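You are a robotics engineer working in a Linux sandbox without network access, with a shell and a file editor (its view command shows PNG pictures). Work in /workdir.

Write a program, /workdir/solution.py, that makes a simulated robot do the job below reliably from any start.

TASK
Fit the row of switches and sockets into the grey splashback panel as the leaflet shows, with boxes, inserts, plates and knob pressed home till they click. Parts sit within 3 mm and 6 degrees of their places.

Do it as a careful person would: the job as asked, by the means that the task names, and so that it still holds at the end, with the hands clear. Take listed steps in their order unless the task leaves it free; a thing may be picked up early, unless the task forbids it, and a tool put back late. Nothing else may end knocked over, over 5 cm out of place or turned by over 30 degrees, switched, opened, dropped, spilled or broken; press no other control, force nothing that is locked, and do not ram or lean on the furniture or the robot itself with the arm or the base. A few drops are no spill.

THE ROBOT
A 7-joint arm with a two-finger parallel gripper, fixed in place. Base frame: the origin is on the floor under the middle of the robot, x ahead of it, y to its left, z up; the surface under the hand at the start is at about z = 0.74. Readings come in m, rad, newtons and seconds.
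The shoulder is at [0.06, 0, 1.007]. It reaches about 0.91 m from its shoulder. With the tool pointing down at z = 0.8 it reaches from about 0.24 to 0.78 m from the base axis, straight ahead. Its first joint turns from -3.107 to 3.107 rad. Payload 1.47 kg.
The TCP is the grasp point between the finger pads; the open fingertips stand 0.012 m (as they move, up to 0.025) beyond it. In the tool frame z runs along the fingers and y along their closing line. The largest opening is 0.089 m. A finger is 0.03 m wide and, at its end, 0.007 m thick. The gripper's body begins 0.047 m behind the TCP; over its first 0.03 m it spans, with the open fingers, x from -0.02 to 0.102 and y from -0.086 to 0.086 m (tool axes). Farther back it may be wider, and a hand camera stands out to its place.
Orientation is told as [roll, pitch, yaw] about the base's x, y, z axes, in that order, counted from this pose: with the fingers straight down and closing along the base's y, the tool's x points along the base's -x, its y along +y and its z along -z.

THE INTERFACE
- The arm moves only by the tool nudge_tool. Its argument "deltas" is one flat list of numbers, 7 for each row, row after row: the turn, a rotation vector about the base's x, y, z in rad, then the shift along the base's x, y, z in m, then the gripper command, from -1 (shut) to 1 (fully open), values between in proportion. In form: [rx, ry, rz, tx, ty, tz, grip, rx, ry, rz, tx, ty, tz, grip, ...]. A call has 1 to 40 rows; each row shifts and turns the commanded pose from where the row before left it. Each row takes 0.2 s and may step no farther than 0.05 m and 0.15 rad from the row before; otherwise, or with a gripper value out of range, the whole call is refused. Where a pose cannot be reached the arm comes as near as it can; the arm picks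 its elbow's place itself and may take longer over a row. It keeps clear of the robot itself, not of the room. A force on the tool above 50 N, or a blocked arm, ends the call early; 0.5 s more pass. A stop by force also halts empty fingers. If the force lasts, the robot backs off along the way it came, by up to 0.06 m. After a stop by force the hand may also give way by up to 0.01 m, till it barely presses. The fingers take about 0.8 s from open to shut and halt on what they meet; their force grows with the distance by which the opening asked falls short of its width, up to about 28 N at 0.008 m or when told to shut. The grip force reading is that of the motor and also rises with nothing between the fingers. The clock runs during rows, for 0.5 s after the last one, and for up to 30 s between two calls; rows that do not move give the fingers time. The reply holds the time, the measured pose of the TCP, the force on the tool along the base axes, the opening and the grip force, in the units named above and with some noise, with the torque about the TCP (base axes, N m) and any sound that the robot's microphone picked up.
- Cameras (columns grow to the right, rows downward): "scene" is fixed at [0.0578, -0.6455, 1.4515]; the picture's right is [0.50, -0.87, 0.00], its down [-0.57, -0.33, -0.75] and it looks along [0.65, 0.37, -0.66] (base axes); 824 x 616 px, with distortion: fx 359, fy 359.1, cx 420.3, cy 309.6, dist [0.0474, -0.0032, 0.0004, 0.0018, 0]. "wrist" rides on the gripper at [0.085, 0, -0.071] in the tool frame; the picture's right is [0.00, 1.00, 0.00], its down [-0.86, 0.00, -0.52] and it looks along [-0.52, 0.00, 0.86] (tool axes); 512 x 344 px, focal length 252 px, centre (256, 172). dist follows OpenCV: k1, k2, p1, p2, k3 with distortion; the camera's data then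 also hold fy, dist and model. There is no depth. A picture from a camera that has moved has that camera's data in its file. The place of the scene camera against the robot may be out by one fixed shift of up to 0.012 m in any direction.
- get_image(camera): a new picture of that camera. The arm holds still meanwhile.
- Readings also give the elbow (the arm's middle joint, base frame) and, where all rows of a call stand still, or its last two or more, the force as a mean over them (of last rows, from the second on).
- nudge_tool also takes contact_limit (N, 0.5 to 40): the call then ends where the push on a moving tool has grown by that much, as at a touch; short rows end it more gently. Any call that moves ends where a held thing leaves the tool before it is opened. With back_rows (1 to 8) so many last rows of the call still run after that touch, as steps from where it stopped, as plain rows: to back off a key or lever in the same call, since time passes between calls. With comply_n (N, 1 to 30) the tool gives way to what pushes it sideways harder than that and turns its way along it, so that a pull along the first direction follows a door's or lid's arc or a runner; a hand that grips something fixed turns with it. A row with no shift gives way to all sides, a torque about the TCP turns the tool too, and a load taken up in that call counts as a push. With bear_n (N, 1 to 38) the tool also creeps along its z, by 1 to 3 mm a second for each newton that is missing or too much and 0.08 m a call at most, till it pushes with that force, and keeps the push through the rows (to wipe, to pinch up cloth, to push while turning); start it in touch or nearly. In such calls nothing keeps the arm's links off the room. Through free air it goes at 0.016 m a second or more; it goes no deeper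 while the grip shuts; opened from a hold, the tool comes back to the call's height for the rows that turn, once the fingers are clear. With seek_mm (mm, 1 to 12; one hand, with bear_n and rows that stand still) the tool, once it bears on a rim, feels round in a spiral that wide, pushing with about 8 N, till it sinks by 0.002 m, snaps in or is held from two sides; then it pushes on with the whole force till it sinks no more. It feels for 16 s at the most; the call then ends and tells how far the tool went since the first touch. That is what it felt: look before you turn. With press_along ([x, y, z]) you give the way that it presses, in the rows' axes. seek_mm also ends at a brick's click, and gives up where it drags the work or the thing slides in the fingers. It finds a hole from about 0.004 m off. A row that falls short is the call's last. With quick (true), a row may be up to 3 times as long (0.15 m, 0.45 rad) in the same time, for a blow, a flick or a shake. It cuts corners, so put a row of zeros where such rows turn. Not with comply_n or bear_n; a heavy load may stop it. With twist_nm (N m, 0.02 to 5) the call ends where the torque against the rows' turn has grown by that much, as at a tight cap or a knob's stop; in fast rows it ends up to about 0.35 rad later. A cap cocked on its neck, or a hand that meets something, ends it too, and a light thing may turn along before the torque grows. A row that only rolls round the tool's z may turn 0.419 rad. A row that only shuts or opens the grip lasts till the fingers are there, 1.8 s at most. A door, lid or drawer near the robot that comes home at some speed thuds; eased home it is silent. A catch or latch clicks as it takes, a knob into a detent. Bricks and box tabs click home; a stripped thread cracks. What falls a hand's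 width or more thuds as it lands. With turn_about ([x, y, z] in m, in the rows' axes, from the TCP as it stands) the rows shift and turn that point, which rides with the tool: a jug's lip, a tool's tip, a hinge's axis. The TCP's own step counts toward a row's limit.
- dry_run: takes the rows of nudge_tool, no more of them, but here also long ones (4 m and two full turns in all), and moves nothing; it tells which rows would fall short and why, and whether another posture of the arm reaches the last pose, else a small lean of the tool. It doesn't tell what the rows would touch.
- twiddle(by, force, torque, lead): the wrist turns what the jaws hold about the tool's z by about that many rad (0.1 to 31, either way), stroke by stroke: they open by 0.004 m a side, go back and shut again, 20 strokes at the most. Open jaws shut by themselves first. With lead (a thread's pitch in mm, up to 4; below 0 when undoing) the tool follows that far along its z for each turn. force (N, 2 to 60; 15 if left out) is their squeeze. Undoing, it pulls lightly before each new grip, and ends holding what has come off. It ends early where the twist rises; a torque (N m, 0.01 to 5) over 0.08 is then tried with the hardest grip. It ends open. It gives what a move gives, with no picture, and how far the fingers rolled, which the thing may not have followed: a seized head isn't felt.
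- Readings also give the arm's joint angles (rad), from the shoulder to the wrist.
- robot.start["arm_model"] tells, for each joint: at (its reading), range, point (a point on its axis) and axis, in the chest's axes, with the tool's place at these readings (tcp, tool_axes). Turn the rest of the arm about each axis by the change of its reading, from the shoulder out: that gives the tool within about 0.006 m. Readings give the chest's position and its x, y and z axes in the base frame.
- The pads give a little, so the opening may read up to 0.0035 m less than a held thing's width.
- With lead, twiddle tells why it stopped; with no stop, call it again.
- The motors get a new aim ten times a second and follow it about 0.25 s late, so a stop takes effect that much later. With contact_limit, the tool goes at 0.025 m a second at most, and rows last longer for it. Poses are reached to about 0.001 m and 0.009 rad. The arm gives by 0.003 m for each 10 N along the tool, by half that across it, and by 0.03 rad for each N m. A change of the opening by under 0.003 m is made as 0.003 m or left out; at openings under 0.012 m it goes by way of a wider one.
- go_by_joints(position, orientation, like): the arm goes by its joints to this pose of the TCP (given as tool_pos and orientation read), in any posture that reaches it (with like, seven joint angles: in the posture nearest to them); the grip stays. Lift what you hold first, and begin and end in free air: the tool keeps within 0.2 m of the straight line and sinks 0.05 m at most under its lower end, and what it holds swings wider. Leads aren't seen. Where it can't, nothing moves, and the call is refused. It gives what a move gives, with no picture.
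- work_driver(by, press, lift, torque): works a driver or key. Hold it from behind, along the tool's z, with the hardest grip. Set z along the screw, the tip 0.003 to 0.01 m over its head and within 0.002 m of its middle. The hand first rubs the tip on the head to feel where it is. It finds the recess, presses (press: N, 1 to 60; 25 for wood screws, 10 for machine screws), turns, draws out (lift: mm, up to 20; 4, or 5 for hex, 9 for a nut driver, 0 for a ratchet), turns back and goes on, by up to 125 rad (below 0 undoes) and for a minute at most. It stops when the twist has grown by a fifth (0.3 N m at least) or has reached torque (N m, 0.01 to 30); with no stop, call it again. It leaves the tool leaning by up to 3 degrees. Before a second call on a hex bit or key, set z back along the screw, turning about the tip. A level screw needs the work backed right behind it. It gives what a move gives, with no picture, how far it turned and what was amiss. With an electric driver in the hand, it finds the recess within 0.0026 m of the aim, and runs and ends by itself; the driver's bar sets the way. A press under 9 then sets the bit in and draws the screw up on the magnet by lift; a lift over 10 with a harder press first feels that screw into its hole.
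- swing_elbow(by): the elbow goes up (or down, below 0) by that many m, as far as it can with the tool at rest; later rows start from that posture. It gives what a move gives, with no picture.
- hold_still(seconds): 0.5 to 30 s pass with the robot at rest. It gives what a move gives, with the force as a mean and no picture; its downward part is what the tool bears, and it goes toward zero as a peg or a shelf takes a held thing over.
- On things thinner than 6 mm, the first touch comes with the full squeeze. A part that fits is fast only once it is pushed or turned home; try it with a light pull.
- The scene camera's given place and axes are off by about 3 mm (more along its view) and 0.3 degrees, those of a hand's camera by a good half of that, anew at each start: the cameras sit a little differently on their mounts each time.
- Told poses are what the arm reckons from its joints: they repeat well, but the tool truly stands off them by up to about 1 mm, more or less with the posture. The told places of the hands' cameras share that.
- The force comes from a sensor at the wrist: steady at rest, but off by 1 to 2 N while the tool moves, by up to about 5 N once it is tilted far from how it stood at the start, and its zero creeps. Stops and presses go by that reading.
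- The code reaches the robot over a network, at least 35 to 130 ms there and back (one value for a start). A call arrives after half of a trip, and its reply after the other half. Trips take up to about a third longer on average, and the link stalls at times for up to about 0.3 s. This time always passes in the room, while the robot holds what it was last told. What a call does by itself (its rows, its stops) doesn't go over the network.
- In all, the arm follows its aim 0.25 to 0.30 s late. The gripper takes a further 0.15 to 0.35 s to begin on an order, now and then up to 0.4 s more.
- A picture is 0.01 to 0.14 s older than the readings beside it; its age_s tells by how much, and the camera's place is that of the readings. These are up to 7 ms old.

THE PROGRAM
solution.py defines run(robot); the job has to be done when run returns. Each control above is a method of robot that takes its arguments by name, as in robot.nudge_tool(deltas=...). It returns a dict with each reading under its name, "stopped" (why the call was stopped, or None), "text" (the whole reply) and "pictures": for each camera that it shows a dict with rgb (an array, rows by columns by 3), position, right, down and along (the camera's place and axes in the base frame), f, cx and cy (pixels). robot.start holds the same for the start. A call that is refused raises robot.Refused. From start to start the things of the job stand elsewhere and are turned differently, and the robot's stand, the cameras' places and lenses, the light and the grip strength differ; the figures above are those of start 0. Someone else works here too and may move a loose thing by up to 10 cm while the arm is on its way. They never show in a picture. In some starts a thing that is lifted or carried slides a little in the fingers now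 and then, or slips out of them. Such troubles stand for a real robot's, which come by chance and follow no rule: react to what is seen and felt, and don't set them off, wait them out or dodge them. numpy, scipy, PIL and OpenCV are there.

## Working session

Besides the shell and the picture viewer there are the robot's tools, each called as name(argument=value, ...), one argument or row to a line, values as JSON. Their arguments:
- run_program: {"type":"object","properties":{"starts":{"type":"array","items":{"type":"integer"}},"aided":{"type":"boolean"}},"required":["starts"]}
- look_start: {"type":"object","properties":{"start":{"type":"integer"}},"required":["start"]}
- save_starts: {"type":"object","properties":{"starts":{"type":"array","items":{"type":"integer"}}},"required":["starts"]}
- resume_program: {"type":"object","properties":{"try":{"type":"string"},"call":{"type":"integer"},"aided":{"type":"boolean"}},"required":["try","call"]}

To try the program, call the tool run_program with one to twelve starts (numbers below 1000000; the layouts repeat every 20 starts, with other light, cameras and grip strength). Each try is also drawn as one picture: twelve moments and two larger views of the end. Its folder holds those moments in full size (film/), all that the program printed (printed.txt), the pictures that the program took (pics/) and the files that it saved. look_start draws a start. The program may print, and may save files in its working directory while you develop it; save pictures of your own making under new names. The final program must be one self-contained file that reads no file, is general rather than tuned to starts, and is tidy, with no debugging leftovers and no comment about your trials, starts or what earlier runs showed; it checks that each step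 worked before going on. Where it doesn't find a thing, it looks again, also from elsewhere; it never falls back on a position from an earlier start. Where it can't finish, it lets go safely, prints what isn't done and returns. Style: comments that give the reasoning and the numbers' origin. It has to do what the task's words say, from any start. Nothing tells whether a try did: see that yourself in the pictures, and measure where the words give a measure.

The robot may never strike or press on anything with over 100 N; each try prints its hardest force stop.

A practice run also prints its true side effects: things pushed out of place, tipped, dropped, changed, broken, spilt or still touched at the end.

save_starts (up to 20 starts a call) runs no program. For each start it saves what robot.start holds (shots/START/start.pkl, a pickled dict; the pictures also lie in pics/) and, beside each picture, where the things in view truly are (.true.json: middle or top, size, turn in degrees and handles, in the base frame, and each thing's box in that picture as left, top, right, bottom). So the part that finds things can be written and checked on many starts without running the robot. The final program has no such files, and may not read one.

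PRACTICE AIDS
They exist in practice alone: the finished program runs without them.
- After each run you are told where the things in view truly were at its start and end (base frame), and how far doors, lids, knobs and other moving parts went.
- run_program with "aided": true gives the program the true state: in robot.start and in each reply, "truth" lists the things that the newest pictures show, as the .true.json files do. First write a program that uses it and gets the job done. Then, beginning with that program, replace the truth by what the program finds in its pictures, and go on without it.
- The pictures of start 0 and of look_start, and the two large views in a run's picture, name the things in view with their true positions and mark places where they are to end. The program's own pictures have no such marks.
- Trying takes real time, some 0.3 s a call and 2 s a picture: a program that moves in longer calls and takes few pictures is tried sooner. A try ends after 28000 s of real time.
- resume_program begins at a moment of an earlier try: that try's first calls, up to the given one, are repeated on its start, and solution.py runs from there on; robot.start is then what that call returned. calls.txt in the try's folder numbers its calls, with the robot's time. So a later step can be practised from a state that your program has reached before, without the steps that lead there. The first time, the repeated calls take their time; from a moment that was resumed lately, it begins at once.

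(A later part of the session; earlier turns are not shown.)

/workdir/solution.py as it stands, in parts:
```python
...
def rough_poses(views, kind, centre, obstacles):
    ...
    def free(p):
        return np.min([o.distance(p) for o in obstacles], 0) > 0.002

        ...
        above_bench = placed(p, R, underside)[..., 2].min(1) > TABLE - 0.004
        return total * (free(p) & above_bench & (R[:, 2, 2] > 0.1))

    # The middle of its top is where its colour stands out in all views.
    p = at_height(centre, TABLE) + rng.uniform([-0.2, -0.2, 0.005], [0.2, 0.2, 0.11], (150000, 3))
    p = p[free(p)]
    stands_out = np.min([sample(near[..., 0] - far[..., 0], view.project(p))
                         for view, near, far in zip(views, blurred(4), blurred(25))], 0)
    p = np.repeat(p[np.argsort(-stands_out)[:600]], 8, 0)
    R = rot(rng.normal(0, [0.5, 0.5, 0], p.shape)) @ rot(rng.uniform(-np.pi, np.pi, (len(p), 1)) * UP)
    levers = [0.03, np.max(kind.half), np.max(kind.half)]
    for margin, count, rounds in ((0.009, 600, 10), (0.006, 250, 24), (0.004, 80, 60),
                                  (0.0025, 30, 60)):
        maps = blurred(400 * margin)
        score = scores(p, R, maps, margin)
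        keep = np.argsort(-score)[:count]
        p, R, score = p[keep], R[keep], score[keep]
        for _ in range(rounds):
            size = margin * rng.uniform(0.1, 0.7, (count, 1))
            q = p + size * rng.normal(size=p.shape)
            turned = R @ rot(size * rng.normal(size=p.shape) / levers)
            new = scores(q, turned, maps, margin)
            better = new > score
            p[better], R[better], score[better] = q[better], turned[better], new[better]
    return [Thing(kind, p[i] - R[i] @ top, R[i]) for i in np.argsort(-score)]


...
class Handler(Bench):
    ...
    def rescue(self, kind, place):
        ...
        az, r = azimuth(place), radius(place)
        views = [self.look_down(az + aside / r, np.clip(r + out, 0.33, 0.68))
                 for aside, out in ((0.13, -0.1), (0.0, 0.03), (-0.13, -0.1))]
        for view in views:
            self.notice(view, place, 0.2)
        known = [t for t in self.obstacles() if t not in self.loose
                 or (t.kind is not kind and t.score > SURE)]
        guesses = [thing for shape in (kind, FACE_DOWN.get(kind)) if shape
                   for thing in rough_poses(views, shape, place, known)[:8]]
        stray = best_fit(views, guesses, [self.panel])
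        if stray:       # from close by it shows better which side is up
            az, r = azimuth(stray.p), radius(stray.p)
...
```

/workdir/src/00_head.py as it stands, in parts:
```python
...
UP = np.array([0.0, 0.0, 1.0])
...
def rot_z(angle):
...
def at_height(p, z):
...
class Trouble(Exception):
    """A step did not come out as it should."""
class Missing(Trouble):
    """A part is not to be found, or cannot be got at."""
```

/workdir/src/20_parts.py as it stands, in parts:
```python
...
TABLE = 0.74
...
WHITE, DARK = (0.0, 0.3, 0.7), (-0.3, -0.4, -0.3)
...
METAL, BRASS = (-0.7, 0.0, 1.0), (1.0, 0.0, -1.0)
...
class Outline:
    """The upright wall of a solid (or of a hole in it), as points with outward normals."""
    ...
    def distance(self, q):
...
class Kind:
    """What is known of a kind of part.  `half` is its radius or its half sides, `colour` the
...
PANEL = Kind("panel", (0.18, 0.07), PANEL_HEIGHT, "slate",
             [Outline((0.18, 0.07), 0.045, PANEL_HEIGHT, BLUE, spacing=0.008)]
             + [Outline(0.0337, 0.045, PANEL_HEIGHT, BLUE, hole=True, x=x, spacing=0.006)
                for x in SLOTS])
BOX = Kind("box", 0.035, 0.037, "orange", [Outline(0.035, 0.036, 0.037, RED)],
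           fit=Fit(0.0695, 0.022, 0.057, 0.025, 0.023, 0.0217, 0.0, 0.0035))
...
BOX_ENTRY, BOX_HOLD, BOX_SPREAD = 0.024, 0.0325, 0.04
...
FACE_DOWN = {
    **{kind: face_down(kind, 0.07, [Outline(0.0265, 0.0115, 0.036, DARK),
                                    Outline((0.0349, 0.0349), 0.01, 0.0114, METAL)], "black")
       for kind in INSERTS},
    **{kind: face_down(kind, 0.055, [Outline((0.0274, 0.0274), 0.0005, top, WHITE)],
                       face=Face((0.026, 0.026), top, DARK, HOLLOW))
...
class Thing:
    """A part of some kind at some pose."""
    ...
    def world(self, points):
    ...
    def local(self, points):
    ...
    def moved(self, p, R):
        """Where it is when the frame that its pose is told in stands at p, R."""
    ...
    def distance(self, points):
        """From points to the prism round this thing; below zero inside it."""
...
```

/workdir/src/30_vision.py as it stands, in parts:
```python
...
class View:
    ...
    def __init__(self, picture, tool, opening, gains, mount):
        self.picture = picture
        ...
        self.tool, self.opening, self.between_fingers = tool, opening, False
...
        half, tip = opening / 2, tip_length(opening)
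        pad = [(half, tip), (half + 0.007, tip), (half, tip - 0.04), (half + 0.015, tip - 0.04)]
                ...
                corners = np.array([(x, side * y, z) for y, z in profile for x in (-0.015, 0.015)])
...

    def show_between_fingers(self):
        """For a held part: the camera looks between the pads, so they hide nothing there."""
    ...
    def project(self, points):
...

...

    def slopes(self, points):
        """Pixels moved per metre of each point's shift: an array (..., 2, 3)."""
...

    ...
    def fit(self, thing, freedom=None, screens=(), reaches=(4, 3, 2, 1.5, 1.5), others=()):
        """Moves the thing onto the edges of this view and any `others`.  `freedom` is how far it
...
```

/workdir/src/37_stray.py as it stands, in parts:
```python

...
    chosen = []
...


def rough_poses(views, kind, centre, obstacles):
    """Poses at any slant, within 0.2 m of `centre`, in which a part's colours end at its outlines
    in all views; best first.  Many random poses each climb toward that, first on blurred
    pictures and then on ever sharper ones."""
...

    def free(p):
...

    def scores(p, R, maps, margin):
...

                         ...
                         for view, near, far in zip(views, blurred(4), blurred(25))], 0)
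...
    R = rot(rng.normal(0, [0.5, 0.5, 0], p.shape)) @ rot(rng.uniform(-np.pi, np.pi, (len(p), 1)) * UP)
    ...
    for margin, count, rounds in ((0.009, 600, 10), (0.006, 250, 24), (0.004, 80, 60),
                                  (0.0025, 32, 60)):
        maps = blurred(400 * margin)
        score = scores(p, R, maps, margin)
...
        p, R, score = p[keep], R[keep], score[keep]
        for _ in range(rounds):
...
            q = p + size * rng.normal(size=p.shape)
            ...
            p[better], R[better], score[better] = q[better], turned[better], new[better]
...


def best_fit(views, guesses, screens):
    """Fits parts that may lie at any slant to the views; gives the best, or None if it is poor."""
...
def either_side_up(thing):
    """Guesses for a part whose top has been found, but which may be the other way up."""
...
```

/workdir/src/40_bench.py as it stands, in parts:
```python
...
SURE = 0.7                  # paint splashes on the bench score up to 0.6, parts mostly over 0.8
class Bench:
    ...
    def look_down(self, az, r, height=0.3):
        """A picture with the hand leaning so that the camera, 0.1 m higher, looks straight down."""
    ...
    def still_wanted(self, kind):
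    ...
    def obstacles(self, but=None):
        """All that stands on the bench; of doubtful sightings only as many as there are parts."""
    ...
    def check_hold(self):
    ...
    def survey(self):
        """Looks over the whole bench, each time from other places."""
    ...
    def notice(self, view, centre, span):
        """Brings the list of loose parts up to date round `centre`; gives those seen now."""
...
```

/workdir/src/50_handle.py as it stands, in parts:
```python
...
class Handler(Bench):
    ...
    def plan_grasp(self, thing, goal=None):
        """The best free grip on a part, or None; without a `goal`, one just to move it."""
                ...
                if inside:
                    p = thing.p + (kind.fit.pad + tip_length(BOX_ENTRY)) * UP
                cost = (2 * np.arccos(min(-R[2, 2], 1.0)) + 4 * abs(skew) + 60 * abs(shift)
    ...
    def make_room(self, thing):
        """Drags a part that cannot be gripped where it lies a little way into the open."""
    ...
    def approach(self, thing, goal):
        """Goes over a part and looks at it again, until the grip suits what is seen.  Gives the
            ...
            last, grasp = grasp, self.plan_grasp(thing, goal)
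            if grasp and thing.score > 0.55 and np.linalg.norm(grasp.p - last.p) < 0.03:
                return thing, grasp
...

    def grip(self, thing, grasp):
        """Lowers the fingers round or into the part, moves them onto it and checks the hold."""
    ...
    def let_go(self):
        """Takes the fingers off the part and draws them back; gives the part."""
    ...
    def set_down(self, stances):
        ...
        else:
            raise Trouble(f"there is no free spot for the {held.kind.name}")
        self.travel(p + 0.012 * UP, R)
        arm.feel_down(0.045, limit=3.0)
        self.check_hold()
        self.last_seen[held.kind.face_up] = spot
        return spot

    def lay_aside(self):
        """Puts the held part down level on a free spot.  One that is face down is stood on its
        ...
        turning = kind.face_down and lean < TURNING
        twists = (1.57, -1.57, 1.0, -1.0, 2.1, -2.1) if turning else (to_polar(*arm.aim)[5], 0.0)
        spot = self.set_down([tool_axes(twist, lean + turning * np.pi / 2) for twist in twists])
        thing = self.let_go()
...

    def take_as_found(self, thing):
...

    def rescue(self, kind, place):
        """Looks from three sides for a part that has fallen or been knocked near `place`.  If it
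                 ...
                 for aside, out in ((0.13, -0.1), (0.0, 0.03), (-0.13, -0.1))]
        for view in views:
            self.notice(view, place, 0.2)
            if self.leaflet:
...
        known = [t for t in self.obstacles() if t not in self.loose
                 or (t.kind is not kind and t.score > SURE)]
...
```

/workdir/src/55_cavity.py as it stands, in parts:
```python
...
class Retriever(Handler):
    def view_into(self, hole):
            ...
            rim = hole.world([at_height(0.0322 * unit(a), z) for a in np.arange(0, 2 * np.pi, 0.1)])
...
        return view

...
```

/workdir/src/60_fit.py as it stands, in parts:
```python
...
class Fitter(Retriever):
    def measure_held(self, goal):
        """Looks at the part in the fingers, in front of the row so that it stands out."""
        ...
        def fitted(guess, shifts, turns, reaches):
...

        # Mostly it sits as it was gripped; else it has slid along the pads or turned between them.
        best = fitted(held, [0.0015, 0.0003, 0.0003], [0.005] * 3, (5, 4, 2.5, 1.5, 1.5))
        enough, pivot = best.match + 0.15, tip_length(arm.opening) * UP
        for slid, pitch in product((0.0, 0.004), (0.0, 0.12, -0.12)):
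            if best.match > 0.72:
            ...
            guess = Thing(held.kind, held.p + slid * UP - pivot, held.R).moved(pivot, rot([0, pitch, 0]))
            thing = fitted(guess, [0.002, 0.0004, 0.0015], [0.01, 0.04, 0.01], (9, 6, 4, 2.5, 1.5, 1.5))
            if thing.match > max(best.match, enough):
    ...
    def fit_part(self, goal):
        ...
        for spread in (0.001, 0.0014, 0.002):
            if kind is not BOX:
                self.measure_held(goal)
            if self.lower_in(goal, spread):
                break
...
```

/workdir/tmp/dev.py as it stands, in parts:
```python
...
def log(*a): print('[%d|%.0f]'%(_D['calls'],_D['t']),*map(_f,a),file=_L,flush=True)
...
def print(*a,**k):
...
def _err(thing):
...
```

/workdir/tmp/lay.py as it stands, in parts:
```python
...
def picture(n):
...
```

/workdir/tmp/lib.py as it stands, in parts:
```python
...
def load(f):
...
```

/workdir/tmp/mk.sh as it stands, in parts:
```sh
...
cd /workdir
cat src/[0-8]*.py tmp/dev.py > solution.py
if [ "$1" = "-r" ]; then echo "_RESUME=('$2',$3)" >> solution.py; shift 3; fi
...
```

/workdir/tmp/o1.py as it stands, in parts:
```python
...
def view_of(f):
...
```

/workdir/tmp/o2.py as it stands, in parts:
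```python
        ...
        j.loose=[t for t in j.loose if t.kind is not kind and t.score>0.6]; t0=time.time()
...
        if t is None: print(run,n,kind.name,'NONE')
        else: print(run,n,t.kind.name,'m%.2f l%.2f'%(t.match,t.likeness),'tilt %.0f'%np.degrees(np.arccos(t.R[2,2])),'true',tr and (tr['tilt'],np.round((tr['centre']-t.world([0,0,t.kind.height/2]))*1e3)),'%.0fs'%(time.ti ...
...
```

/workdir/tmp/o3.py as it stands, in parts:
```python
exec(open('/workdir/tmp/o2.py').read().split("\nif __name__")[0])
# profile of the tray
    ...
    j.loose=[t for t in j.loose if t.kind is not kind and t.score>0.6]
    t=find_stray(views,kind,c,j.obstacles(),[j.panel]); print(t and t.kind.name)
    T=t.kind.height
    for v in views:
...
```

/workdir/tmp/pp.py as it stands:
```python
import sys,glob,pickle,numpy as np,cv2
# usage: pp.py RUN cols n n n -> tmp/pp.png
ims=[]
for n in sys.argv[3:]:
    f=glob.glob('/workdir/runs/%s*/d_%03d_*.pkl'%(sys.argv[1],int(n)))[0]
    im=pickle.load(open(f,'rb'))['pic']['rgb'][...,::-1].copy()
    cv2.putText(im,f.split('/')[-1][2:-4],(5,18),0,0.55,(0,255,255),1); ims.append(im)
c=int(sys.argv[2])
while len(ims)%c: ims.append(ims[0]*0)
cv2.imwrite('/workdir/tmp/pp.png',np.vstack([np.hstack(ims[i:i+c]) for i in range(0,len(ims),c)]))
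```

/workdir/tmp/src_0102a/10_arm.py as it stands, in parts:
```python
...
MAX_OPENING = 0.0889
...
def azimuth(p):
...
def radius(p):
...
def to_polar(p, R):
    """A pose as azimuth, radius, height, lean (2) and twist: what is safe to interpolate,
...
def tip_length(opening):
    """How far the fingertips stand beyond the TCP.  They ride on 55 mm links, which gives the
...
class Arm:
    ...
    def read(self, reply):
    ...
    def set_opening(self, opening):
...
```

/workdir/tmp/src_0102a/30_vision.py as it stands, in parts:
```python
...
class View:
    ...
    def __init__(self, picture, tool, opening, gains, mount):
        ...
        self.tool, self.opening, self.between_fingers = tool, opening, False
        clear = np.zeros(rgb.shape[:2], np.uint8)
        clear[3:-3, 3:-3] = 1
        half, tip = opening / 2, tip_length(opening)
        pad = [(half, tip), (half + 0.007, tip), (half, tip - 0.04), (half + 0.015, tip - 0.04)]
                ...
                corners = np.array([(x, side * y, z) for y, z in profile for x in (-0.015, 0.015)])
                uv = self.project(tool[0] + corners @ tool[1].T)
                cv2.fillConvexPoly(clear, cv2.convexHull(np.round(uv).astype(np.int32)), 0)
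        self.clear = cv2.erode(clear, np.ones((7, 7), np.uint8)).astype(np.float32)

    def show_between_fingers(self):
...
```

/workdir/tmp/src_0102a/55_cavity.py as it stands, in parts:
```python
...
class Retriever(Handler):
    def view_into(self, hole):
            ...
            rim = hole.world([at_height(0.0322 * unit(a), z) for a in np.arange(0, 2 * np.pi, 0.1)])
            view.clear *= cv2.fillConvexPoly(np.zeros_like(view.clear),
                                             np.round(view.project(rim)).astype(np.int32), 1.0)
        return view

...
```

```bash
cd /workdir && python3 - <<'EOF'
def sub(p,a,b):
    s=open(p).read(); assert s.count(a)==1,(p,a,s.count(a)); open(p,'w').write(s.replace(a,b))
sub('src/30_vision.py','''    def slopes(self, points):''','''    def patch(self, points):
        """1 on the pixels that a convex body with these corners covers."""
        hull = cv2.convexHull(np.round(self.project(points)).astype(np.int32))
        return cv2.fillConvexPoly(np.zeros_like(self.clear), hull, 1.0)

    def slopes(self, points):''')
sub('src/30_vision.py','''        clear = np.zeros(rgb.shape[:2], np.uint8)
        clear[3:-3, 3:-3] = 1
''','''        self.clear = np.zeros(rgb.shape[:2], np.float32)
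        self.clear[3:-3, 3:-3] = 1.0
''')
sub('src/30_vision.py','''                uv = self.project(tool[0] + corners @ tool[1].T)
                cv2.fillConvexPoly(clear, cv2.convexHull(np.round(uv).astype(np.int32)), 0)
        self.clear = cv2.erode(clear, np.ones((7, 7), np.uint8)).astype(np.float32)
''','''                self.clear *= 1 - self.patch(tool[0] + corners @ tool[1].T)
        self.clear = cv2.erode(self.clear, np.ones((7, 7), np.uint8))
''')
sub('src/55_cavity.py','''            view.clear *= cv2.fillConvexPoly(np.zeros_like(view.clear),
                                             np.round(view.project(rim)).astype(np.int32), 1.0)
''','''            view.clear *= view.patch(rim)
''')
sub('src/37_stray.py','''obstacles], 0) > 0.002''','''obstacles], 0) > 0.007''')
sub('src/37_stray.py','''    return [Thing(kind, p[i] - R[i] @ top, R[i]) for i in np.argsort(-score)]
''','''    return [Thing(kind, p[i] - R[i] @ top, R[i]) for i in leaders(p, score, 12, 4)]
''')
sub('src/37_stray.py','''        keep = np.argsort(-score)[:count]
''','''        keep = leaders(p, score, count, count // 4)
''')
sub('src/37_stray.py','''            size = margin * rng.uniform(0.1, 0.7, (count, 1))''','''            size = margin * rng.uniform(0.1, 0.7, (len(p), 1))''')
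sub('src/37_stray.py','''(0.0025, 30, 60)''','''(0.0025, 32, 60)''')
sub('src/37_stray.py','''

def rough_poses(''','''

def leaders(points, scores, count, crowd):
    """The numbers of the best points, but of those within 30 mm of each other only a `crowd`."""
    chosen = []
    for i in np.argsort(-scores)[:8 * count]:
        if (len(chosen) < count
                and np.sum(np.linalg.norm((points[chosen] - points[i])[:, :2], axis=1) < 0.03) < crowd):
            chosen.append(i)
    return chosen


def rough_poses(''')
sub('src/37_stray.py','''p = np.repeat(p[np.argsort(-stands_out)[:600]], 8, 0)''','''p = np.repeat(p[leaders(p, stands_out, 600, 100)], 8, 0)''')
sub('src/50_handle.py','''        for view in views:
            self.notice(view, place, 0.2)
''','''        for view in views:
            self.notice(view, place, 0.2)
            if self.leaflet:
                view.clear *= 1 - view.patch(self.leaflet.world(
                    [(x, y, 0.0) for x in (-0.215, 0.215) for y in (-0.152, 0.15)]))
''')
sub('src/50_handle.py','''known)[:8]]''','''known)]''')
sub('tmp/o2.py','''        t=find_stray(views,kind,c,j.obstacles(),[j.panel])
''','''        for view in views: view.clear*=1-view.patch(j.leaflet.world([(x, y, 0.0) for x in (-0.215, 0.215) for y in (-0.152, 0.15)]))
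        t=best_fit(views,[t for s in (kind,FACE_DOWN.get(kind)) if s for t in rough_poses(views,s,c,j.obstacles())],[j.panel])
''')
EOF
head -5 tmp/lib.py; python3 tmp/o2.py 088,089,090
```

```text
import glob,pickle,sys,os
def log(*a): pass
def _st(*a): pass
exec(''.join(open(f).read() for f in sorted(glob.glob('/workdir/src/[0-8]*.py'))))
np.set_printoptions(precision=3,suppress=True,linewidth=200)
088 5 blue insert m0.96 l1.00 tilt 1 true (0, array([ 1., -0.,  0.])) 3s
088 20 dimmer plate m1.00 l0.98 tilt 1 true (0, array([ 1., -0., -0.])) 2s
088 39 cover frame m0.85 l1.00 tilt 3 true (2, array([1., 0., 1.])) 5s
088 50 knob m0.57 l1.00 tilt 54 true (87, array([1., 4., 1.])) 2s
089 7 upturned dimmer plate m0.96 l0.61 tilt 24 true (156, array([ 0.,  1., -0.])) 2s
089 14 upturned aerial plate m0.93 l0.80 tilt 1 true (180, array([ 0.,  2., -0.])) 2s
089 19 knob m0.46 l1.00 tilt 10 true (26, array([-150.,  119.,   10.])) 1s
089 28 upturned socket plate m0.90 l0.76 tilt 1 true None 2s
089 33 upturned cover frame m0.83 l1.00 tilt 16 true None 5s
089 38 rocker plate m0.92 l0.80 tilt 4 true None 2s
090 20 upturned red insert m0.80 l1.00 tilt 0 true (180, array([-0.,  0., -2.])) 3s
090 33 black insert m0.88 l0.94 tilt 35 true (34, array([-0.,  0., -1.])) 3s
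090 40 blue insert m0.91 l1.00 tilt 26 true (25, array([-0., -0., -1.])) 3s
090 51 green insert m0.97 l0.99 tilt 16 true (15, array([ 0., -0., -1.])) 3s
```

View /workdir/tmp/pp.png

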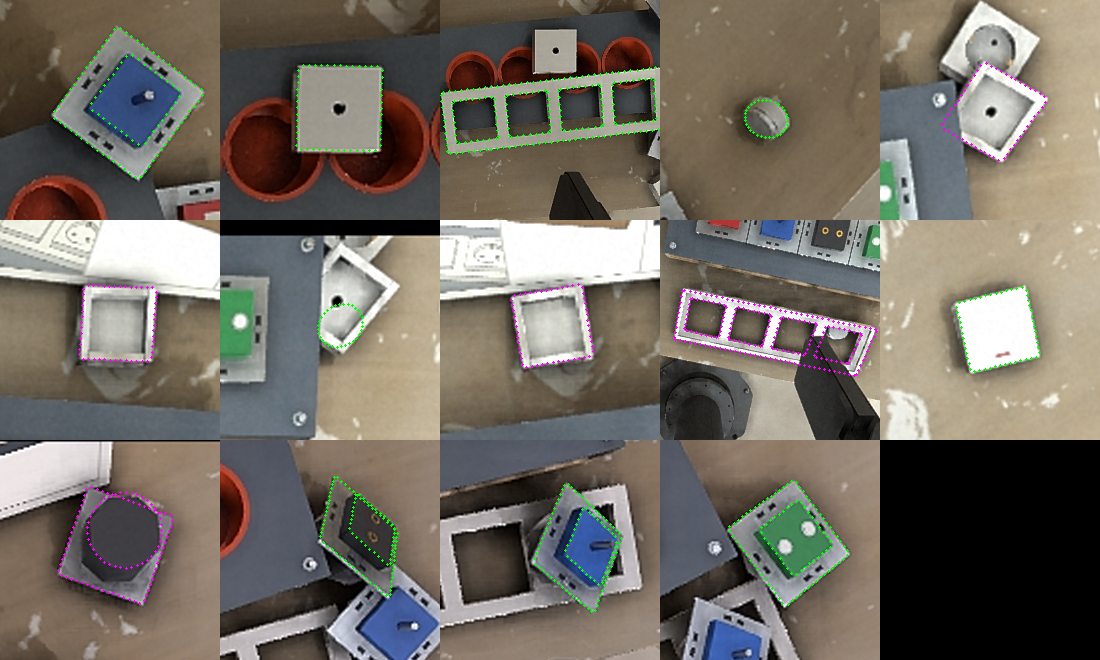

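```bash
cd /workdir && tmp/R 088_start213 482 "[('knob',(406,-120)),('cover frame',(0,-26)),('dimmer plate',(-4,0)),('blue insert',(144,53))]"
```

```text
(no output)
```

resume_program(
  try="088_start213",
  call=482,
  aided=true,
)

```text
start 213: the program ran to its end; ended at 993 s after 37 calls; force stops 0; side effects: row frame is still touched; picture: runs/098_start213/film.png
truly, at the start (base frame, m): cover frame middle [0.383, -0.13, 0.746], turned -97.0 degrees; flush box middle [0.632, -0.026, 0.758], turned -3.0 degrees; flush box middle [0.364, 0.11, 0.758], turned -17.0 degrees; flush box middle [0.507, 0.099, 0.758], turned -102.0 degrees; flush box middle [0.498, 0.195, 0.758], turned 4.0 degrees; red light switch insert middle [0.474, -0.429, 0.758], turned -3.0 degrees; blue dimmer insert middle [0.622, -0.433, 0.766], turned 14.0 degrees; black socket insert middle [0.364, -0.49, 0.758], turned -94.0 degrees; green aerial insert middle [0.362, -0.668, 0.758], turned -25.0 degrees; rocker plate middle [0.458, -0.621, 0.748], turned -84.0 degrees; dimmer plate middle [0.627, -0.202, 0.746], turned -6.0 degrees; socket plate middle [0.52, -0.212, 0.748], turned 108.0 degrees; aerial plate middle [0.443, 0.315, 0.748], turned -38.0 degrees; dimmer knob middle [0.671, -0.531, 0.747], turned -117.0 degrees; leaflet middle [0.815, -0.093, 0.873], turned -93.0 degrees
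truly, at the end (base frame, m): cover frame middle [0.473, -0.171, 0.804], turned -91.0 degrees; flush box middle [0.518, -0.276, 0.78], turned 0.0 degrees; flush box middle [0.518, -0.063, 0.78], turned -43.0 degrees; flush box middle [0.518, -0.134, 0.78], turned -114.0 degrees; flush box middle [0.518, -0.205, 0.78], turned -19.0 degrees; red light switch insert middle [0.405, -0.336, 0.758], turned -14.0 degrees; blue dimmer insert middle [0.581, -0.337, 0.823], turned 35.0 degrees; black socket insert middle [0.382, -0.432, 0.758], turned -101.0 degrees; green aerial insert middle [0.518, -0.451, 0.758], turned 30.0 degrees; rocker plate middle [0.485, -0.524, 0.748], turned -70.0 degrees; dimmer plate middle [0.545, -0.173, 0.805], turned -5.0 degrees; socket plate middle [0.336, -0.341, 0.748], turned 91.0 degrees; aerial plate middle [0.461, 0.292, 0.748], turned -69.0 degrees; dimmer knob middle [0.377, -0.129, 0.747], turned -71.0 degrees; leaflet middle [0.815, -0.093, 0.873], turned -93.0 degrees
there is no free spot for the cover frame
there is no free spot for the cover frame
there is no free spot for the cover frame
there is no free spot for the cover frame
there is no free spot for the cover frame
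there is no free spot for the cover frame
there is no free spot for the cover frame
there is no free spot for the cover frame
there is no free spot for the cover frame
there is no free spot for the cover frame
there is no free spot for the cover frame
there is no free spot for the cover frame
there is no free spot for the cover frame
there is no free spot for the cover frame
there is no free spot for the cover frame
there is no free spot for the cover frame
there is no free spot for the cover frame
there is no free spot for the cover frame
there is no free spot for the cover frame
there is no free spot for the cover frame
there is no free spot for the cover frame
there is no free spot for the cover frame
there is no free spot for the cover frame
there is no free spot for the cover frame
```

```bash
cd /workdir && tmp/L "" . 210 | grep -v '  fine'
```

```text
[482|0] ===== knob
[492|937] rescue knob ('knob', 1.0, array([ 444. , -142.8,   -0.9]), np.float64(7.0328316014107255), 'true-est [0.1 0.8 0.8] yaw 0.0 tilt 0')
[494|939] approach #6 knob score 0.97 true-est [-0.4  0.5 -0.2] yaw 0.0 tilt 0 r 0.69 lean 0.00 twist -0.00 open 48 upright 2.4s
[498|947]   grip 30.4 F [-0.3 -0.3 -0.1] q [-0.9  1.1 -0.4  1.   0.4  1.1 -0.2]
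[498|947] FETCHED
[500|955]   match 0.7812 0.4375
[500|955]   held #7 True shift [-0.1 -0.  -2.9] turn [  18.  -116.4   -1.8] true-est [ 0.2 -1.4 -0.4] yaw 0.0 tilt 1 open 30.4
[502|958]   set down at [ -40. -140.    0.] polar [-0.4  0.3  0.8  0.  -0.1  0.4] q [-0.1 -0.  -0.3  2.8  0.2  0.2 -0.5] F [-1.1 -0.1  0.9]
[504|961] ===== cover frame
[515|983] rescue cover frame ('cover frame', 0.91, array([  1.1, -45.1,  57.7]), np.float64(1.9694527670033706), 'true-est [0.4 0.5 0.5] yaw 0.3 tilt 2')
[515|983]   grasp (array([-0.4,  0.4,  0.8,  0. , -0. ,  0.4]), 31.0)
[519|993]   grip 15.2 F [-0.7 -0.5  0.6] q [-0.1  0.1 -0.3  2.3  0.1  0.6 -0.4]
[519|993] TROUBLE in set_down there is no free spot for the cover frame
[519|993] PRINT there is no free spot for the cover frame
[519|993] TROUBLE in set_down there is no free spot for the cover frame
[519|993] PRINT there is no free spot for the cover frame
[519|993] TROUBLE in set_down there is no free spot for the cover frame
[519|993] PRINT there is no free spot for the cover frame
[519|993] TROUBLE in set_down there is no free spot for the cover frame
[519|993] PRINT there is no free spot for the cover frame
[519|993] TROUBLE in set_down there is no free spot for the cover frame
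[519|993] PRINT there is no free spot for the cover frame
[519|993] TROUBLE in set_down there is no free spot for the cover frame
[519|993] PRINT there is no free spot for the cover frame
[519|993] TROUBLE in set_down there is no free spot for the cover frame
[519|993] PRINT there is no free spot for the cover frame
[519|993] TROUBLE in set_down there is no free spot for the cover frame
[519|993] PRINT there is no free spot for the cover frame
[519|993] GAVE UP giving up after eight attempts
[519|993] ===== dimmer plate
[519|993] TROUBLE in set_down there is no free spot for the cover frame
[519|993] PRINT there is no free spot for the cover frame
[519|993] TROUBLE in set_down there is no free spot for the cover frame
[519|993] PRINT there is no free spot for the cover frame
[519|993] TROUBLE in set_down there is no free spot for the cover frame
[519|993] PRINT there is no free spot for the cover frame
[519|993] TROUBLE in set_down there is no free spot for the cover frame
[519|993] PRINT there is no free spot for the cover frame
[519|993] TROUBLE in set_down there is no free spot for the cover frame
[519|993] PRINT there is no free spot for the cover frame
[519|993] TROUBLE in set_down there is no free spot for the cover frame
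[519|993] PRINT there is no free spot for the cover frame
[519|993] TROUBLE in set_down there is no free spot for the cover frame
[519|993] PRINT there is no free spot for the cover frame
[519|993] TROUBLE in set_down there is no free spot for the cover frame
[519|993] PRINT there is no free spot for the cover frame
[519|993] GAVE UP giving up after eight attempts
[519|993] ===== blue insert
[519|993] TROUBLE in set_down there is no free spot for the cover frame
[519|993] PRINT there is no free spot for the cover frame
[519|993] TROUBLE in set_down there is no free spot for the cover frame
[519|993] PRINT there is no free spot for the cover frame
[519|993] TROUBLE in set_down there is no free spot for the cover frame
[519|993] PRINT there is no free spot for the cover frame
[519|993] TROUBLE in set_down there is no free spot for the cover frame
[519|993] PRINT there is no free spot for the cover frame
[519|993] TROUBLE in set_down there is no free spot for the cover frame
[519|993] PRINT there is no free spot for the cover frame
[519|993] TROUBLE in set_down there is no free spot for the cover frame
[519|993] PRINT there is no free spot for the cover frame
[519|993] TROUBLE in set_down there is no free spot for the cover frame
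[519|993] PRINT there is no free spot for the cover frame
[519|993] TROUBLE in set_down there is no free spot for the cover frame
[519|993] PRINT there is no free spot for the cover frame
[519|993] GAVE UP giving up after eight attempts
```

```bash
cd /workdir && for d in runs/038* runs/082*; do awk '/SNAP.*knob/{f=1} f' $d/log.txt | grep -E 'match|held|lower' | cut -c1-150 | tr '\n' ' ' | sed 's/\[[0-9]*|[0-9]*\]//g; s/  */ /g'; echo; done; python3 tmp/pp.py 098 2 6 7; cp tmp/pp.png tmp/a.png
```

```text
 match 0.7812 0.7812 held #44 True shift [-0.2 -0.7 0. ] turn [1.5 1.2 0. ] true-est [ 0.6 -0.7 -0.4] yaw 0.0 tilt 0 open 31.9 lower True [-0.2 0.2 1.1] F [-1.1 0. 0.3] 
 match 0.9062 0.9062 held #47 True shift [-1. -0.1 0.3] turn [0.1 6.6 0.1] true-est [-0.7 1.2 0. ] yaw 0.0 tilt 0 open 30.4 lower True [ 0.3 -0.2 1.6] F [-0.4 0.1 -0.1] 
 match 0.7812 0.7812 held #44 True shift [0.3 0.1 0.1] turn [-0.1 0.7 -0. ] true-est [-0.2 -0.2 0.6] yaw 0.0 tilt 0 open 30.8 lower True [-0.1 0.2 1.4] F [ 0.6 -0.2 0. ] 

 match 0.7188 0.7188 held #50 True shift [-0.1 0.1 0.2] turn [-0.2 1.9 -0. ] true-est [ 0.5 -0.6 0.3] yaw 0.0 tilt 0 open 32.0 lower True [-0.1 -0.2 1.3] F [ 0.9 -0.3 1.2] 
 match 0.7812 0.7812 held #44 True shift [-1.2 0.6 0.2] turn [1. 4. 0.] true-est [-0.5 -0. -0. ] yaw 0.0 tilt 0 open 30.8 lower True [ 0.2 -0.2 1.7] F [ 0.2 -0.1 -0.5] 
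 match 0.9062 0.9062 held #47 True shift [-0.5 0.1 0.2] turn [-0.5 2.2 -0. ] true-est [-0.4 0.6 0.1] yaw 0.0 tilt 0 open 30.7 lower True [-0.1 -0.7 1.2] F [ 0. 0.5 -0.2] 
 match 0.8125 0.8125 held #49 True shift [-1.3 0.8 0.1] turn [ 1.5 1.5 -0. ] true-est [-0.4 0.5 0.2] yaw 0.0 tilt 0 open 31.2 lower True [ 0.1 -0.8 1.5] F [0.3 0.1 0. ] 
 match 0.7812 0.7812 held #47 True shift [-0.2 0.5 0.1] turn [1.4 1.2 0. ] true-est [-0.2 0.1 -0.6] yaw 0.0 tilt 0 open 31.6 lower True [0.1 0.6 1.3] F [-0.3 0.2 -0.2] 
 match 0.8750 0.8750 held #42 True shift [-1.3 0. 0.1] turn [-1.4 4. -0. ] true-est [-1. -0.5 -0.6] yaw 0.0 tilt 0 open 31.9 lower True [-0.2 -0.9 1.9] F [-0.3 0.3 0.5] 
 match 0.7812 0.7812 held #44 True shift [0. 0.2 0.1] turn [-4. -0.2 0. ] true-est [-0.8 -0.2 -0.6] yaw 0.0 tilt 0 open 31.7 lower True [0.2 0.6 1.2] F [-0.2 -0.6 0.5] 
 match 0.7812 0.4062 held #45 True shift [-2.6 0.4 1.7] turn [ 2.4 -145.1 -0.4] true-est [-0.3 1.7 1.7] yaw 0.0 tilt 0 open 30.8 lower False [-0. -1.1 22.3] F [-0.5 0.2 -0.1] match 0.6875 0.6875 held #46 True shift [ 0. 0.1 -0.1] turn [-1.8 -0.6 -0.3] true-est [-0.2 1.6 2.1] yaw 0.0 tilt 8 open 30.8 lower True [-0.1 -1.3 6.9] F [-0.6 0.1 0.3] 

 match 0.8438 0.8438 held #65 True shift [-0.2 0.3 0.3] turn [2.6 5.8 0. ] true-est [ 0.1 0.2 -0.5] yaw 0.0 tilt 0 open 31.6 lower True [ 0.4 -0.5 1.5] F [ 0. -0.2 -0.3] 



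 match 0.8438 0.8438 held #56 True shift [-1.3 0.8 -0. ] turn [ 1.6 0.7 -0. ] true-est [-1. -0. -0.3] yaw 0.0 tilt 0 open 31.6 lower True [ 0.1 -0.1 1.2] F [-0.4 -0.3 -0.6] 
```

View /workdir/tmp/pp.png

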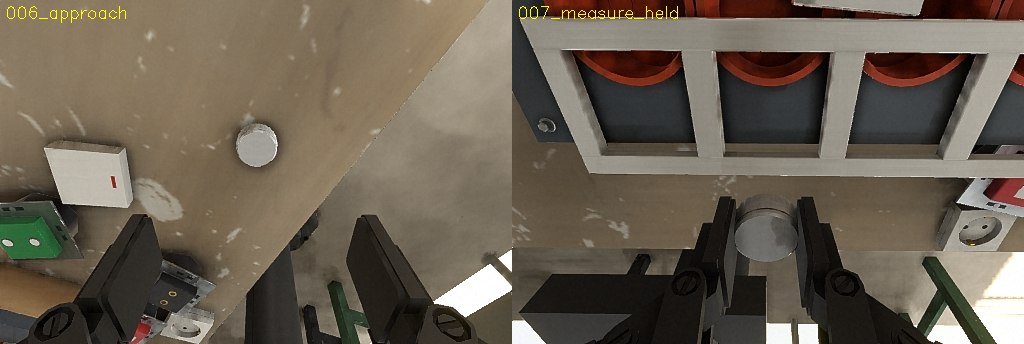

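```bash
cd /workdir && cat > tmp/o5.py <<'EOF'
exec(open('/workdir/tmp/o1.py').read().split("\nif __name__")[0])
fs=[f for f in sorted(glob.glob('/workdir/runs/0[3-9]*/d_*measure_held.pkl'))]
tiles=[]; res={}
for f in fs:
    d=pickle.load(open(f,'rb'))
    if not d['held'] or d['held'][0]!='knob': continue
    d,v,P=view_of(f); v.show_between_fingers(); tool=v.tool
    tr=[t for t in d['truth'] or [] if 'knob' in t['name']]
    if not tr or tr[0]['tilt']>3: continue
    out=[]
    for name,mix in (('white',WHITE),('metal',METAL),('m85',(-0.85,0,1.0)),('blue',(-1.5,0,1.5)),('mid',(-0.5,0,1.0))):
        K=Kind("knob", 0.016, 0.015, "white", [Outline(0.0145, 0.0145, 0.015, mix)])
        h=Thing(K,d['held'][1],d['held'][2]); fr=np.r_[np.abs(h.R.T)@[0.0015,0.0003,0.0003],np.abs(h.R.T)@([0.005]*3)]
        t=v.fit(h.moved(*tool),fr,reaches=(5,4,2.5,1.5,1.5)); e=tool[1].T@(tr[0]['centre']-t.world([0,0,0.0075]))*1e3
        out.append('%s %.2f [%.1f %.1f]'%(name,t.match,e[0],e[1])); res.setdefault(name,[]).append((t.match,*e))
    print(f.split('/')[-2],' | '.join(out))
    u=v.project(t.p+0.01*UP).astype(int); tiles.append(v.picture['rgb'][u[1]-55:u[1]+55,u[0]-55:u[0]+55,::-1].copy())
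for k,r in res.items(): r=np.array(r); print(k,r.mean(0),r.std(0),r[:,0].min())
while len(tiles)%10: tiles.append(tiles[0]*0)
cv2.imwrite('/workdir/tmp/pp.png',np.vstack([np.hstack(tiles[i:i+10]) for i in range(0,len(tiles),10)]))
EOF
python3 tmp/o5.py
```

```text
031_start121 white 0.81 [-0.0 0.0] | metal 0.81 [-0.1 -0.0] | m85 0.72 [-0.1 -0.0] | blue 0.62 [-0.0 0.2] | mid 0.81 [-0.0 0.0]
031_start123 white 0.75 [-0.5 -0.1] | metal 0.75 [-0.4 -0.1] | m85 0.72 [-0.4 -0.1] | blue 0.50 [-0.4 0.0] | mid 0.72 [-0.4 -0.1]
038_start142 white 0.78 [-0.7 0.6] | metal 0.88 [-0.7 0.5] | m85 0.81 [-0.8 0.6] | blue 0.47 [-0.8 0.4] | mid 0.78 [-0.7 0.5]
038_start144 white 0.91 [1.2 -0.7] | metal 0.84 [1.1 -0.7] | m85 0.75 [1.1 -0.8] | blue 0.78 [1.0 -0.7] | mid 0.91 [1.2 -0.7]
038_start145 white 0.78 [-0.2 -0.2] | metal 0.69 [-0.2 -0.3] | m85 0.69 [-0.2 -0.2] | blue 0.41 [0.0 0.0] | mid 0.72 [-0.2 -0.2]
038_start147 white 0.72 [-0.6 0.5] | metal 0.78 [-0.5 0.5] | m85 0.81 [-0.6 0.5] | blue 0.69 [-0.5 0.6] | mid 0.75 [-0.5 0.5]
038_start148 white 0.78 [-0.0 -0.5] | metal 0.72 [-0.1 -0.5] | m85 0.69 [-0.2 -0.6] | blue 0.66 [-0.2 -0.5] | mid 0.78 [-0.1 -0.5]
038_start149 white 0.91 [0.6 -0.4] | metal 0.84 [0.6 -0.5] | m85 0.69 [0.5 -0.5] | blue 0.56 [0.5 -0.5] | mid 0.88 [0.6 -0.5]
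038_start152 white 0.81 [0.5 -0.4] | metal 0.81 [0.5 -0.4] | m85 0.81 [0.5 -0.4] | blue 0.69 [0.6 -0.3] | mid 0.84 [0.5 -0.4]
038_start155 white 0.78 [0.1 -0.2] | metal 0.84 [0.1 -0.2] | m85 0.84 [0.2 -0.2] | blue 0.72 [0.3 -0.2] | mid 0.84 [0.1 -0.2]
038_start156 white 0.88 [-0.5 -1.0] | metal 0.91 [-0.4 -1.0] | m85 0.94 [-0.4 -1.0] | blue 0.56 [-0.3 -1.1] | mid 0.91 [-0.4 -1.0]
038_start157 white 0.78 [-0.2 -0.8] | metal 0.75 [-0.2 -0.8] | m85 0.69 [-0.2 -0.8] | blue 0.66 [-0.1 -0.8] | mid 0.78 [-0.1 -0.8]
038_start159 white 0.41 [0.5 -0.1] | metal 0.50 [0.4 -0.4] | m85 0.44 [0.3 -0.4] | blue 0.34 [0.3 -0.4] | mid 0.47 [0.4 -0.2]
082_start210 white 0.84 [0.2 0.1] | metal 0.91 [0.2 0.1] | m85 0.94 [0.2 0.0] | blue 0.91 [0.3 0.0] | mid 0.91 [0.2 0.1]
082_start218 white 0.84 [-0.0 -1.0] | metal 0.88 [0.0 -1.0] | m85 0.88 [0.0 -1.0] | blue 0.66 [0.1 -0.9] | mid 0.84 [0.0 -1.0]
097_start218 white 0.66 [0.2 -1.1] | metal 0.69 [0.2 -1.2] | m85 0.69 [0.2 -1.2] | blue 0.72 [0.4 -1.1] | mid 0.66 [0.2 -1.1]
098_start213 white 0.44 [-1.2 0.1] | metal 0.72 [2.2 0.5] | m85 0.72 [2.3 0.5] | blue 0.75 [2.3 0.5] | mid 0.38 [-1.2 0.1]
white [ 0.757 -0.033 -0.315 -0.017] [0.137 0.55  0.486 0.72 ] 0.40625
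metal [ 0.783  0.161 -0.328  0.026] [0.1   0.68  0.523 0.615] 0.5
m85 [ 0.754  0.137 -0.333  0.056] [0.115 0.698 0.53  0.631] 0.4375
blue [ 0.629  0.206 -0.287  0.083] [0.138 0.678 0.536 0.638] 0.34375
mid [ 0.763 -0.033 -0.332 -0.015] [0.143 0.548 0.486 0.715] 0.375
```

View /workdir/tmp/pp.png

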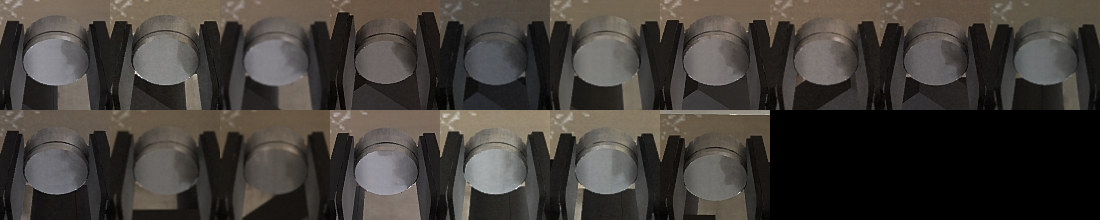

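```bash
cd /workdir && python3 - <<'EOF'
def sub(p,a,b):
    s=open(p).read(); assert s.count(a)==1,(p,a,s.count(a)); open(p,'w').write(s.replace(a,b))
sub('src/60_fit.py','''        # Mostly it sits as it was gripped; else it has slid along the pads or turned between them.
''','''        # Mostly it sits as it was gripped; else it has slid along the pads or turned between them.
        # The knob's disc does not show a slant clearly enough to go by.
''')
sub('src/60_fit.py','''        for slid, pitch in product((0.0, 0.004), (0.0, 0.12, -0.12)):''','''        for slid, pitch in product((0.0, 0.004), (0.0,) if kind.round else (0.0, 0.12, -0.12)):''')
sub('src/60_fit.py','''            thing = fitted(guess, [0.002, 0.0004, 0.0015], [0.01, 0.04, 0.01], (9, 6, 4, 2.5, 1.5, 1.5))''','''            thing = fitted(guess, [0.002, 0.0004, 0.0015], [0.01, 0.005 if kind.round else 0.04, 0.01],
                           (9, 6, 4, 2.5, 1.5, 1.5))''')
s=open('src/50_handle.py').read()
a=s.index('    def rescue(self'); 
s=s[:a]+'''    def find_stray(self, kind, place):
        """Looks from three sides for a part that has fallen or been knocked near `place`, at any
        slant and either side up; gives it, or None."""
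        self.arm.set_opening(MAX_OPENING)
        az, r = azimuth(place), radius(place)
        views = [self.look_down(az + aside / r, np.clip(r + out, 0.33, 0.68))
                 for aside, out in ((0.13, -0.1), (0.0, 0.03), (-0.13, -0.1))]
        for view in views:
            self.notice(view, place, 0.2)
            if self.leaflet:
                view.clear *= 1 - view.patch(self.leaflet.world(
                    [(x, y, 0.0) for x in (-0.215, 0.215) for y in (-0.152, 0.15)]))
        known = [t for t in self.obstacles()
                 if t not in self.loose or (t.kind is not kind and t.score > SURE)]
        guesses = [thing for shape in (kind, FACE_DOWN.get(kind)) if shape
                   for thing in rough_poses(views, shape, place, known)]
        stray = best_fit(views, guesses, [self.panel])
        if stray is None:
            return None
        # From close by it shows better which side is up.
        az, r = azimuth(stray.p), radius(stray.p)
        views = [self.look_down(az + aside / r, np.clip(r - 0.06, 0.3, 0.68), stray.p[2] - TABLE + 0.14)
                 for aside in (0.06, -0.06)]
        guesses = either_side_up(stray) + [t for t in guesses if stray.distance(t.p) < 0.01]
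        self.loose = [t for t in self.loose if t in known or stray.distance(t.p) > 0.01]
        return best_fit(views, guesses, [self.panel])

    def rescue(self, goal):
        """Looks for a part where it was last seen.  Gives the part and a grip, or None if it is
        not there or now counts among the loose parts again."""
        kind, bench = goal.kind, self.panel.p[2]
        stray = self.find_stray(kind, self.last_seen.pop(kind))
        log('rescue', kind.name, stray and (stray.kind.name, round(stray.score, 2), self.panel.local(stray.p) * 1e3, np.degrees(np.arccos(stray.R[2, 2])), _err(stray)))
        if stray is None:
            return None
        if stray.kind is kind and stray.R[2, 2] > 0.99 and stray.p[2] < bench + 0.004:
            self.take_as_found(Thing(kind, at_height(stray.p, bench), rot_z(stray.yaw)))
            return None
        self.last_seen[kind] = stray.p
        grasp = self.plan_grasp(stray, None if stray.kind.face_down else goal)
        log('  grasp', grasp and (to_polar(grasp.p, grasp.R), grasp.opening * 1e3, grasp.upright))
        if grasp is None:
            self.make_room(stray)
        return grasp and (stray, grasp)

    def fetch(self, goal):
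        """Ends with a part of the goal's kind in an upright grip."""
        kind, surveys = goal.kind, 0
        for _ in range(16):
            candidates = self.candidates(kind)[:self.still_wanted(kind)]
            if kind in self.last_seen and not any(t.score > SURE for t in candidates):
                found = self.rescue(goal)
            elif candidates:
                # Of the boxes, take the one nearest to the robot: that makes room for the others.
                found = self.approach(min(candidates, key=lambda t: radius(t.p) - t.score), goal)
            elif surveys < 2:
                surveys += 1
                found = self.survey()
            else:
                break
            if found:
                self.grip(*found)
                if found[1].upright:
                    return
                self.lay_aside()
        raise Missing(f"the {kind.name} is not to be found")


'''
open('src/50_handle.py','w').write(s)
sub('src/50_handle.py','''        twists = (1.57, -1.57, 1.0, -1.0, 2.1, -2.1) if turning else (to_polar(*arm.aim)[5], 0.0)
''','''        twists = [1.57, -1.57, 1.0, -1.0, 2.1, -2.1]
        if not turning:
            twists = [to_polar(*arm.aim)[5], 0.0, 0.4, -0.4, 0.8, -0.8, 1.2, -1.2, 1.57]
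''')
sub('src/50_handle.py','''            raise Trouble(f"there is no free spot''','''            raise Missing(f"there is no free spot''')
EOF
tmp/R 088_start213 482 "[('cover frame',(0,-26)),('dimmer plate',(-4,0)),('blue insert',(144,53))]"
```

```text
(no output)
```

resume_program(
  try="088_start213",
  call=482,
  aided=true,
)

```text
start 213: the program ran to its end; ended at 1039 s after 62 calls; force stops 0; side effects: none; picture: runs/099_start213/film.png
truly, at the start (base frame, m): cover frame middle [0.383, -0.13, 0.746], turned -97.0 degrees; flush box middle [0.632, -0.026, 0.758], turned -3.0 degrees; flush box middle [0.364, 0.11, 0.758], turned -17.0 degrees; flush box middle [0.507, 0.099, 0.758], turned -102.0 degrees; flush box middle [0.498, 0.195, 0.758], turned 4.0 degrees; red light switch insert middle [0.474, -0.429, 0.758], turned -3.0 degrees; blue dimmer insert middle [0.622, -0.433, 0.766], turned 14.0 degrees; black socket insert middle [0.364, -0.49, 0.758], turned -94.0 degrees; green aerial insert middle [0.362, -0.668, 0.758], turned -25.0 degrees; rocker plate middle [0.458, -0.621, 0.748], turned -84.0 degrees; dimmer plate middle [0.627, -0.202, 0.746], turned -6.0 degrees; socket plate middle [0.52, -0.212, 0.748], turned 108.0 degrees; aerial plate middle [0.443, 0.315, 0.748], turned -38.0 degrees; dimmer knob middle [0.671, -0.531, 0.747], turned -117.0 degrees; leaflet middle [0.815, -0.093, 0.873], turned -93.0 degrees
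truly, at the end (base frame, m): cover frame middle [0.438, 0.111, 0.746], turned 16.0 degrees; flush box middle [0.518, -0.276, 0.78], turned 0.0 degrees; flush box middle [0.518, -0.063, 0.78], turned -43.0 degrees; flush box middle [0.518, -0.134, 0.78], turned -114.0 degrees; flush box middle [0.518, -0.205, 0.78], turned -19.0 degrees; red light switch insert middle [0.405, -0.336, 0.758], turned -14.0 degrees; blue dimmer insert middle [0.379, -0.05, 0.766], turned 101.0 degrees; black socket insert middle [0.382, -0.432, 0.758], turned -101.0 degrees; green aerial insert middle [0.518, -0.451, 0.758], turned 30.0 degrees; rocker plate middle [0.485, -0.524, 0.748], turned -70.0 degrees; dimmer plate middle [0.378, -0.15, 0.746], turned -5.0 degrees; socket plate middle [0.336, -0.341, 0.748], turned 91.0 degrees; dimmer knob middle [0.375, -0.614, 0.747], turned -132.0 degrees; leaflet middle [0.815, -0.093, 0.873], turned -93.0 degrees
```

```bash
cd /workdir && tmp/L "" . 210 | grep -v '  fine' | head -50
```

```text
[482|0] ===== cover frame
[492|942] rescue cover frame ('cover frame', 0.92, array([  1.3, -45.3,  57.7]), np.float64(1.5674867393173104), 'true-est [0.2 0.7 0.5] yaw 0.3 tilt 2')
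[492|942]   grasp (array([-0.4,  0.4,  0.8,  0. , -0. ,  0.4]), 31.0, True)
[496|951]   grip 15.2 F [-0.5 -0.6  0.3] q [-0.1  0.1 -0.3  2.3  0.1  0.7 -0.4]
[496|951] FETCHED
[498|953]   match 0.8913 0.8913
[498|953]   held #6 True shift [ 0.6  0.  -0. ] turn [ 0.1 -1.2  2.8] true-est [0.4 0.5 0.5] yaw 0.1 tilt 0 open 15.2
[500|959]   set down at [-280.  -80.    0.] polar [ 0.3  0.4  0.8 -0.   0.   1.6] q [ 0.3  0.1  0.   2.5 -0.   0.5 -1.5] F [-0.3 -0.6 -0.3]
[502|962] ===== dimmer plate
[513|982] rescue dimmer plate ('dimmer plate', 0.96, array([-52.6,  63.1,  57.1]), np.float64(3.2207754077127655), 'true-est [0.1 0.7 0.9] yaw -0.1 tilt 3')
[513|982]   grasp (array([-0.2,  0.5,  0.8, -0. ,  0.1,  0. ]), 71.00000000000001, True)
[517|990]   grip 54.5 F [ 0.  -0.6 -0.1] q [-0.2  0.4  0.   1.9 -0.   0.9 -0. ]
[517|990] FETCHED
[519|992]   match 0.9231 0.9231
[519|992]   held #12 True shift [-0.3  0.2  0.2] turn [-0.7 -6.8  1. ] true-est [-0.3  0.5  0.7] yaw 0.0 tilt 0 open 54.5
[521|996]   set down at [ -20. -140.    0.] polar [-0.4  0.4  0.8 -0.  -0.   0.4] q [-0.4  0.  -0.1  2.7  0.   0.4 -0.4] F [-0.5 -0.5  0.2]
[523|999] ===== blue insert
[534|1020] rescue blue insert ('blue insert', 0.94, array([166.8,  62.4,  56.4]), np.float64(0.7273624657366557), 'true-est [0.4 0.6 0.9] yaw 0.4 tilt 0')
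[534|1020]   grasp (array([-0.6,  0.6,  0.8,  0. ,  0. , -0.4]), 57.5, True)
[538|1028]   grip 42.1 F [-0.4 -0.7  0.2] q [-0.5  0.6 -0.1  1.5  0.1  1.   0.4]
[538|1028] FETCHED
[540|1032]   match 0.7297 0.7297
[540|1032]   held #18 True shift [-1.   0.2  0.2] turn [ 0.2 11.   0.4] true-est [0.1 1.2 0.6] yaw 0.4 tilt 1 open 42.1
[542|1036]   set down at [-120. -140.    0.] polar [-0.2  0.3  0.8 -0.   0.   0.3] q [-0.3 -0.1  0.1  2.8  0.   0.5 -0.4] F [-0.3 -0.5  0. ]
```

```bash
cd /workdir && python3 - <<'EOF'
def sub(p,a,b):
    s=open(p).read(); assert s.count(a)==1,(p,a,s.count(a)); open(p,'w').write(s.replace(a,b))
sub('src/60_fit.py','''                self.check_hold()
                log('   try\'''','''                try:
                    self.check_hold()
                except Trouble:
                    if self.held:
                        raise
                    return True         # it fell right over its place: a touch will tell how it lies
                log('   try\'''')
sub('src/60_fit.py','''        if kind is not BOX:
            self.let_go()
''','''        if self.held and kind is not BOX:
            self.let_go()
''')
sub('tmp/dev.py','''    t=s.held.moved(s.arm.p,s.arm.R); log('  lower\'''','''    t=(s.held or b).moved(s.arm.p,s.arm.R); log('  lower\'''')
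sub('src/50_handle.py','''        known = [t for t in self.obstacles()
                 if t not in self.loose or (t.kind is not kind and t.score > SURE)]
''','''        if any(t.score > 0.85 for t in self.candidates(kind)):
            return None                 # it plainly lies flat and face up
        known = [t for t in self.obstacles()
                 if t not in self.loose or (t.kind is not kind and t.score > SURE)]
''')
sub('src/37_stray.py','''        return np.min([o.distance(p) for o in obstacles], 0) > 0.007
''','''        return np.min([o.distance(p) for o in known
                       if o.kind.colour in (kind.colour, PANEL.colour)], 0) > 0.007
''')
sub('src/37_stray.py','''def rough_poses(views, kind, centre, obstacles):''','''def rough_poses(views, kind, centre, known):''')
sub('src/37_stray.py','''    def free(p):
''','''    def free(p):        # of the panel, and of known things that could be taken for this one
''')
sub('src/50_handle.py','''p = thing.p + (kind.fit.pad + tip_length(BOX_ENTRY)) * UP''','''p = thing.world((kind.fit.pad + tip_length(BOX_ENTRY)) * UP)''')
sub('src/50_handle.py','''thing.score > 0.55 and np''','''thing.score > 0.62 and np''')
EOF
tmp/mk.sh
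```

```text
(no output)
```

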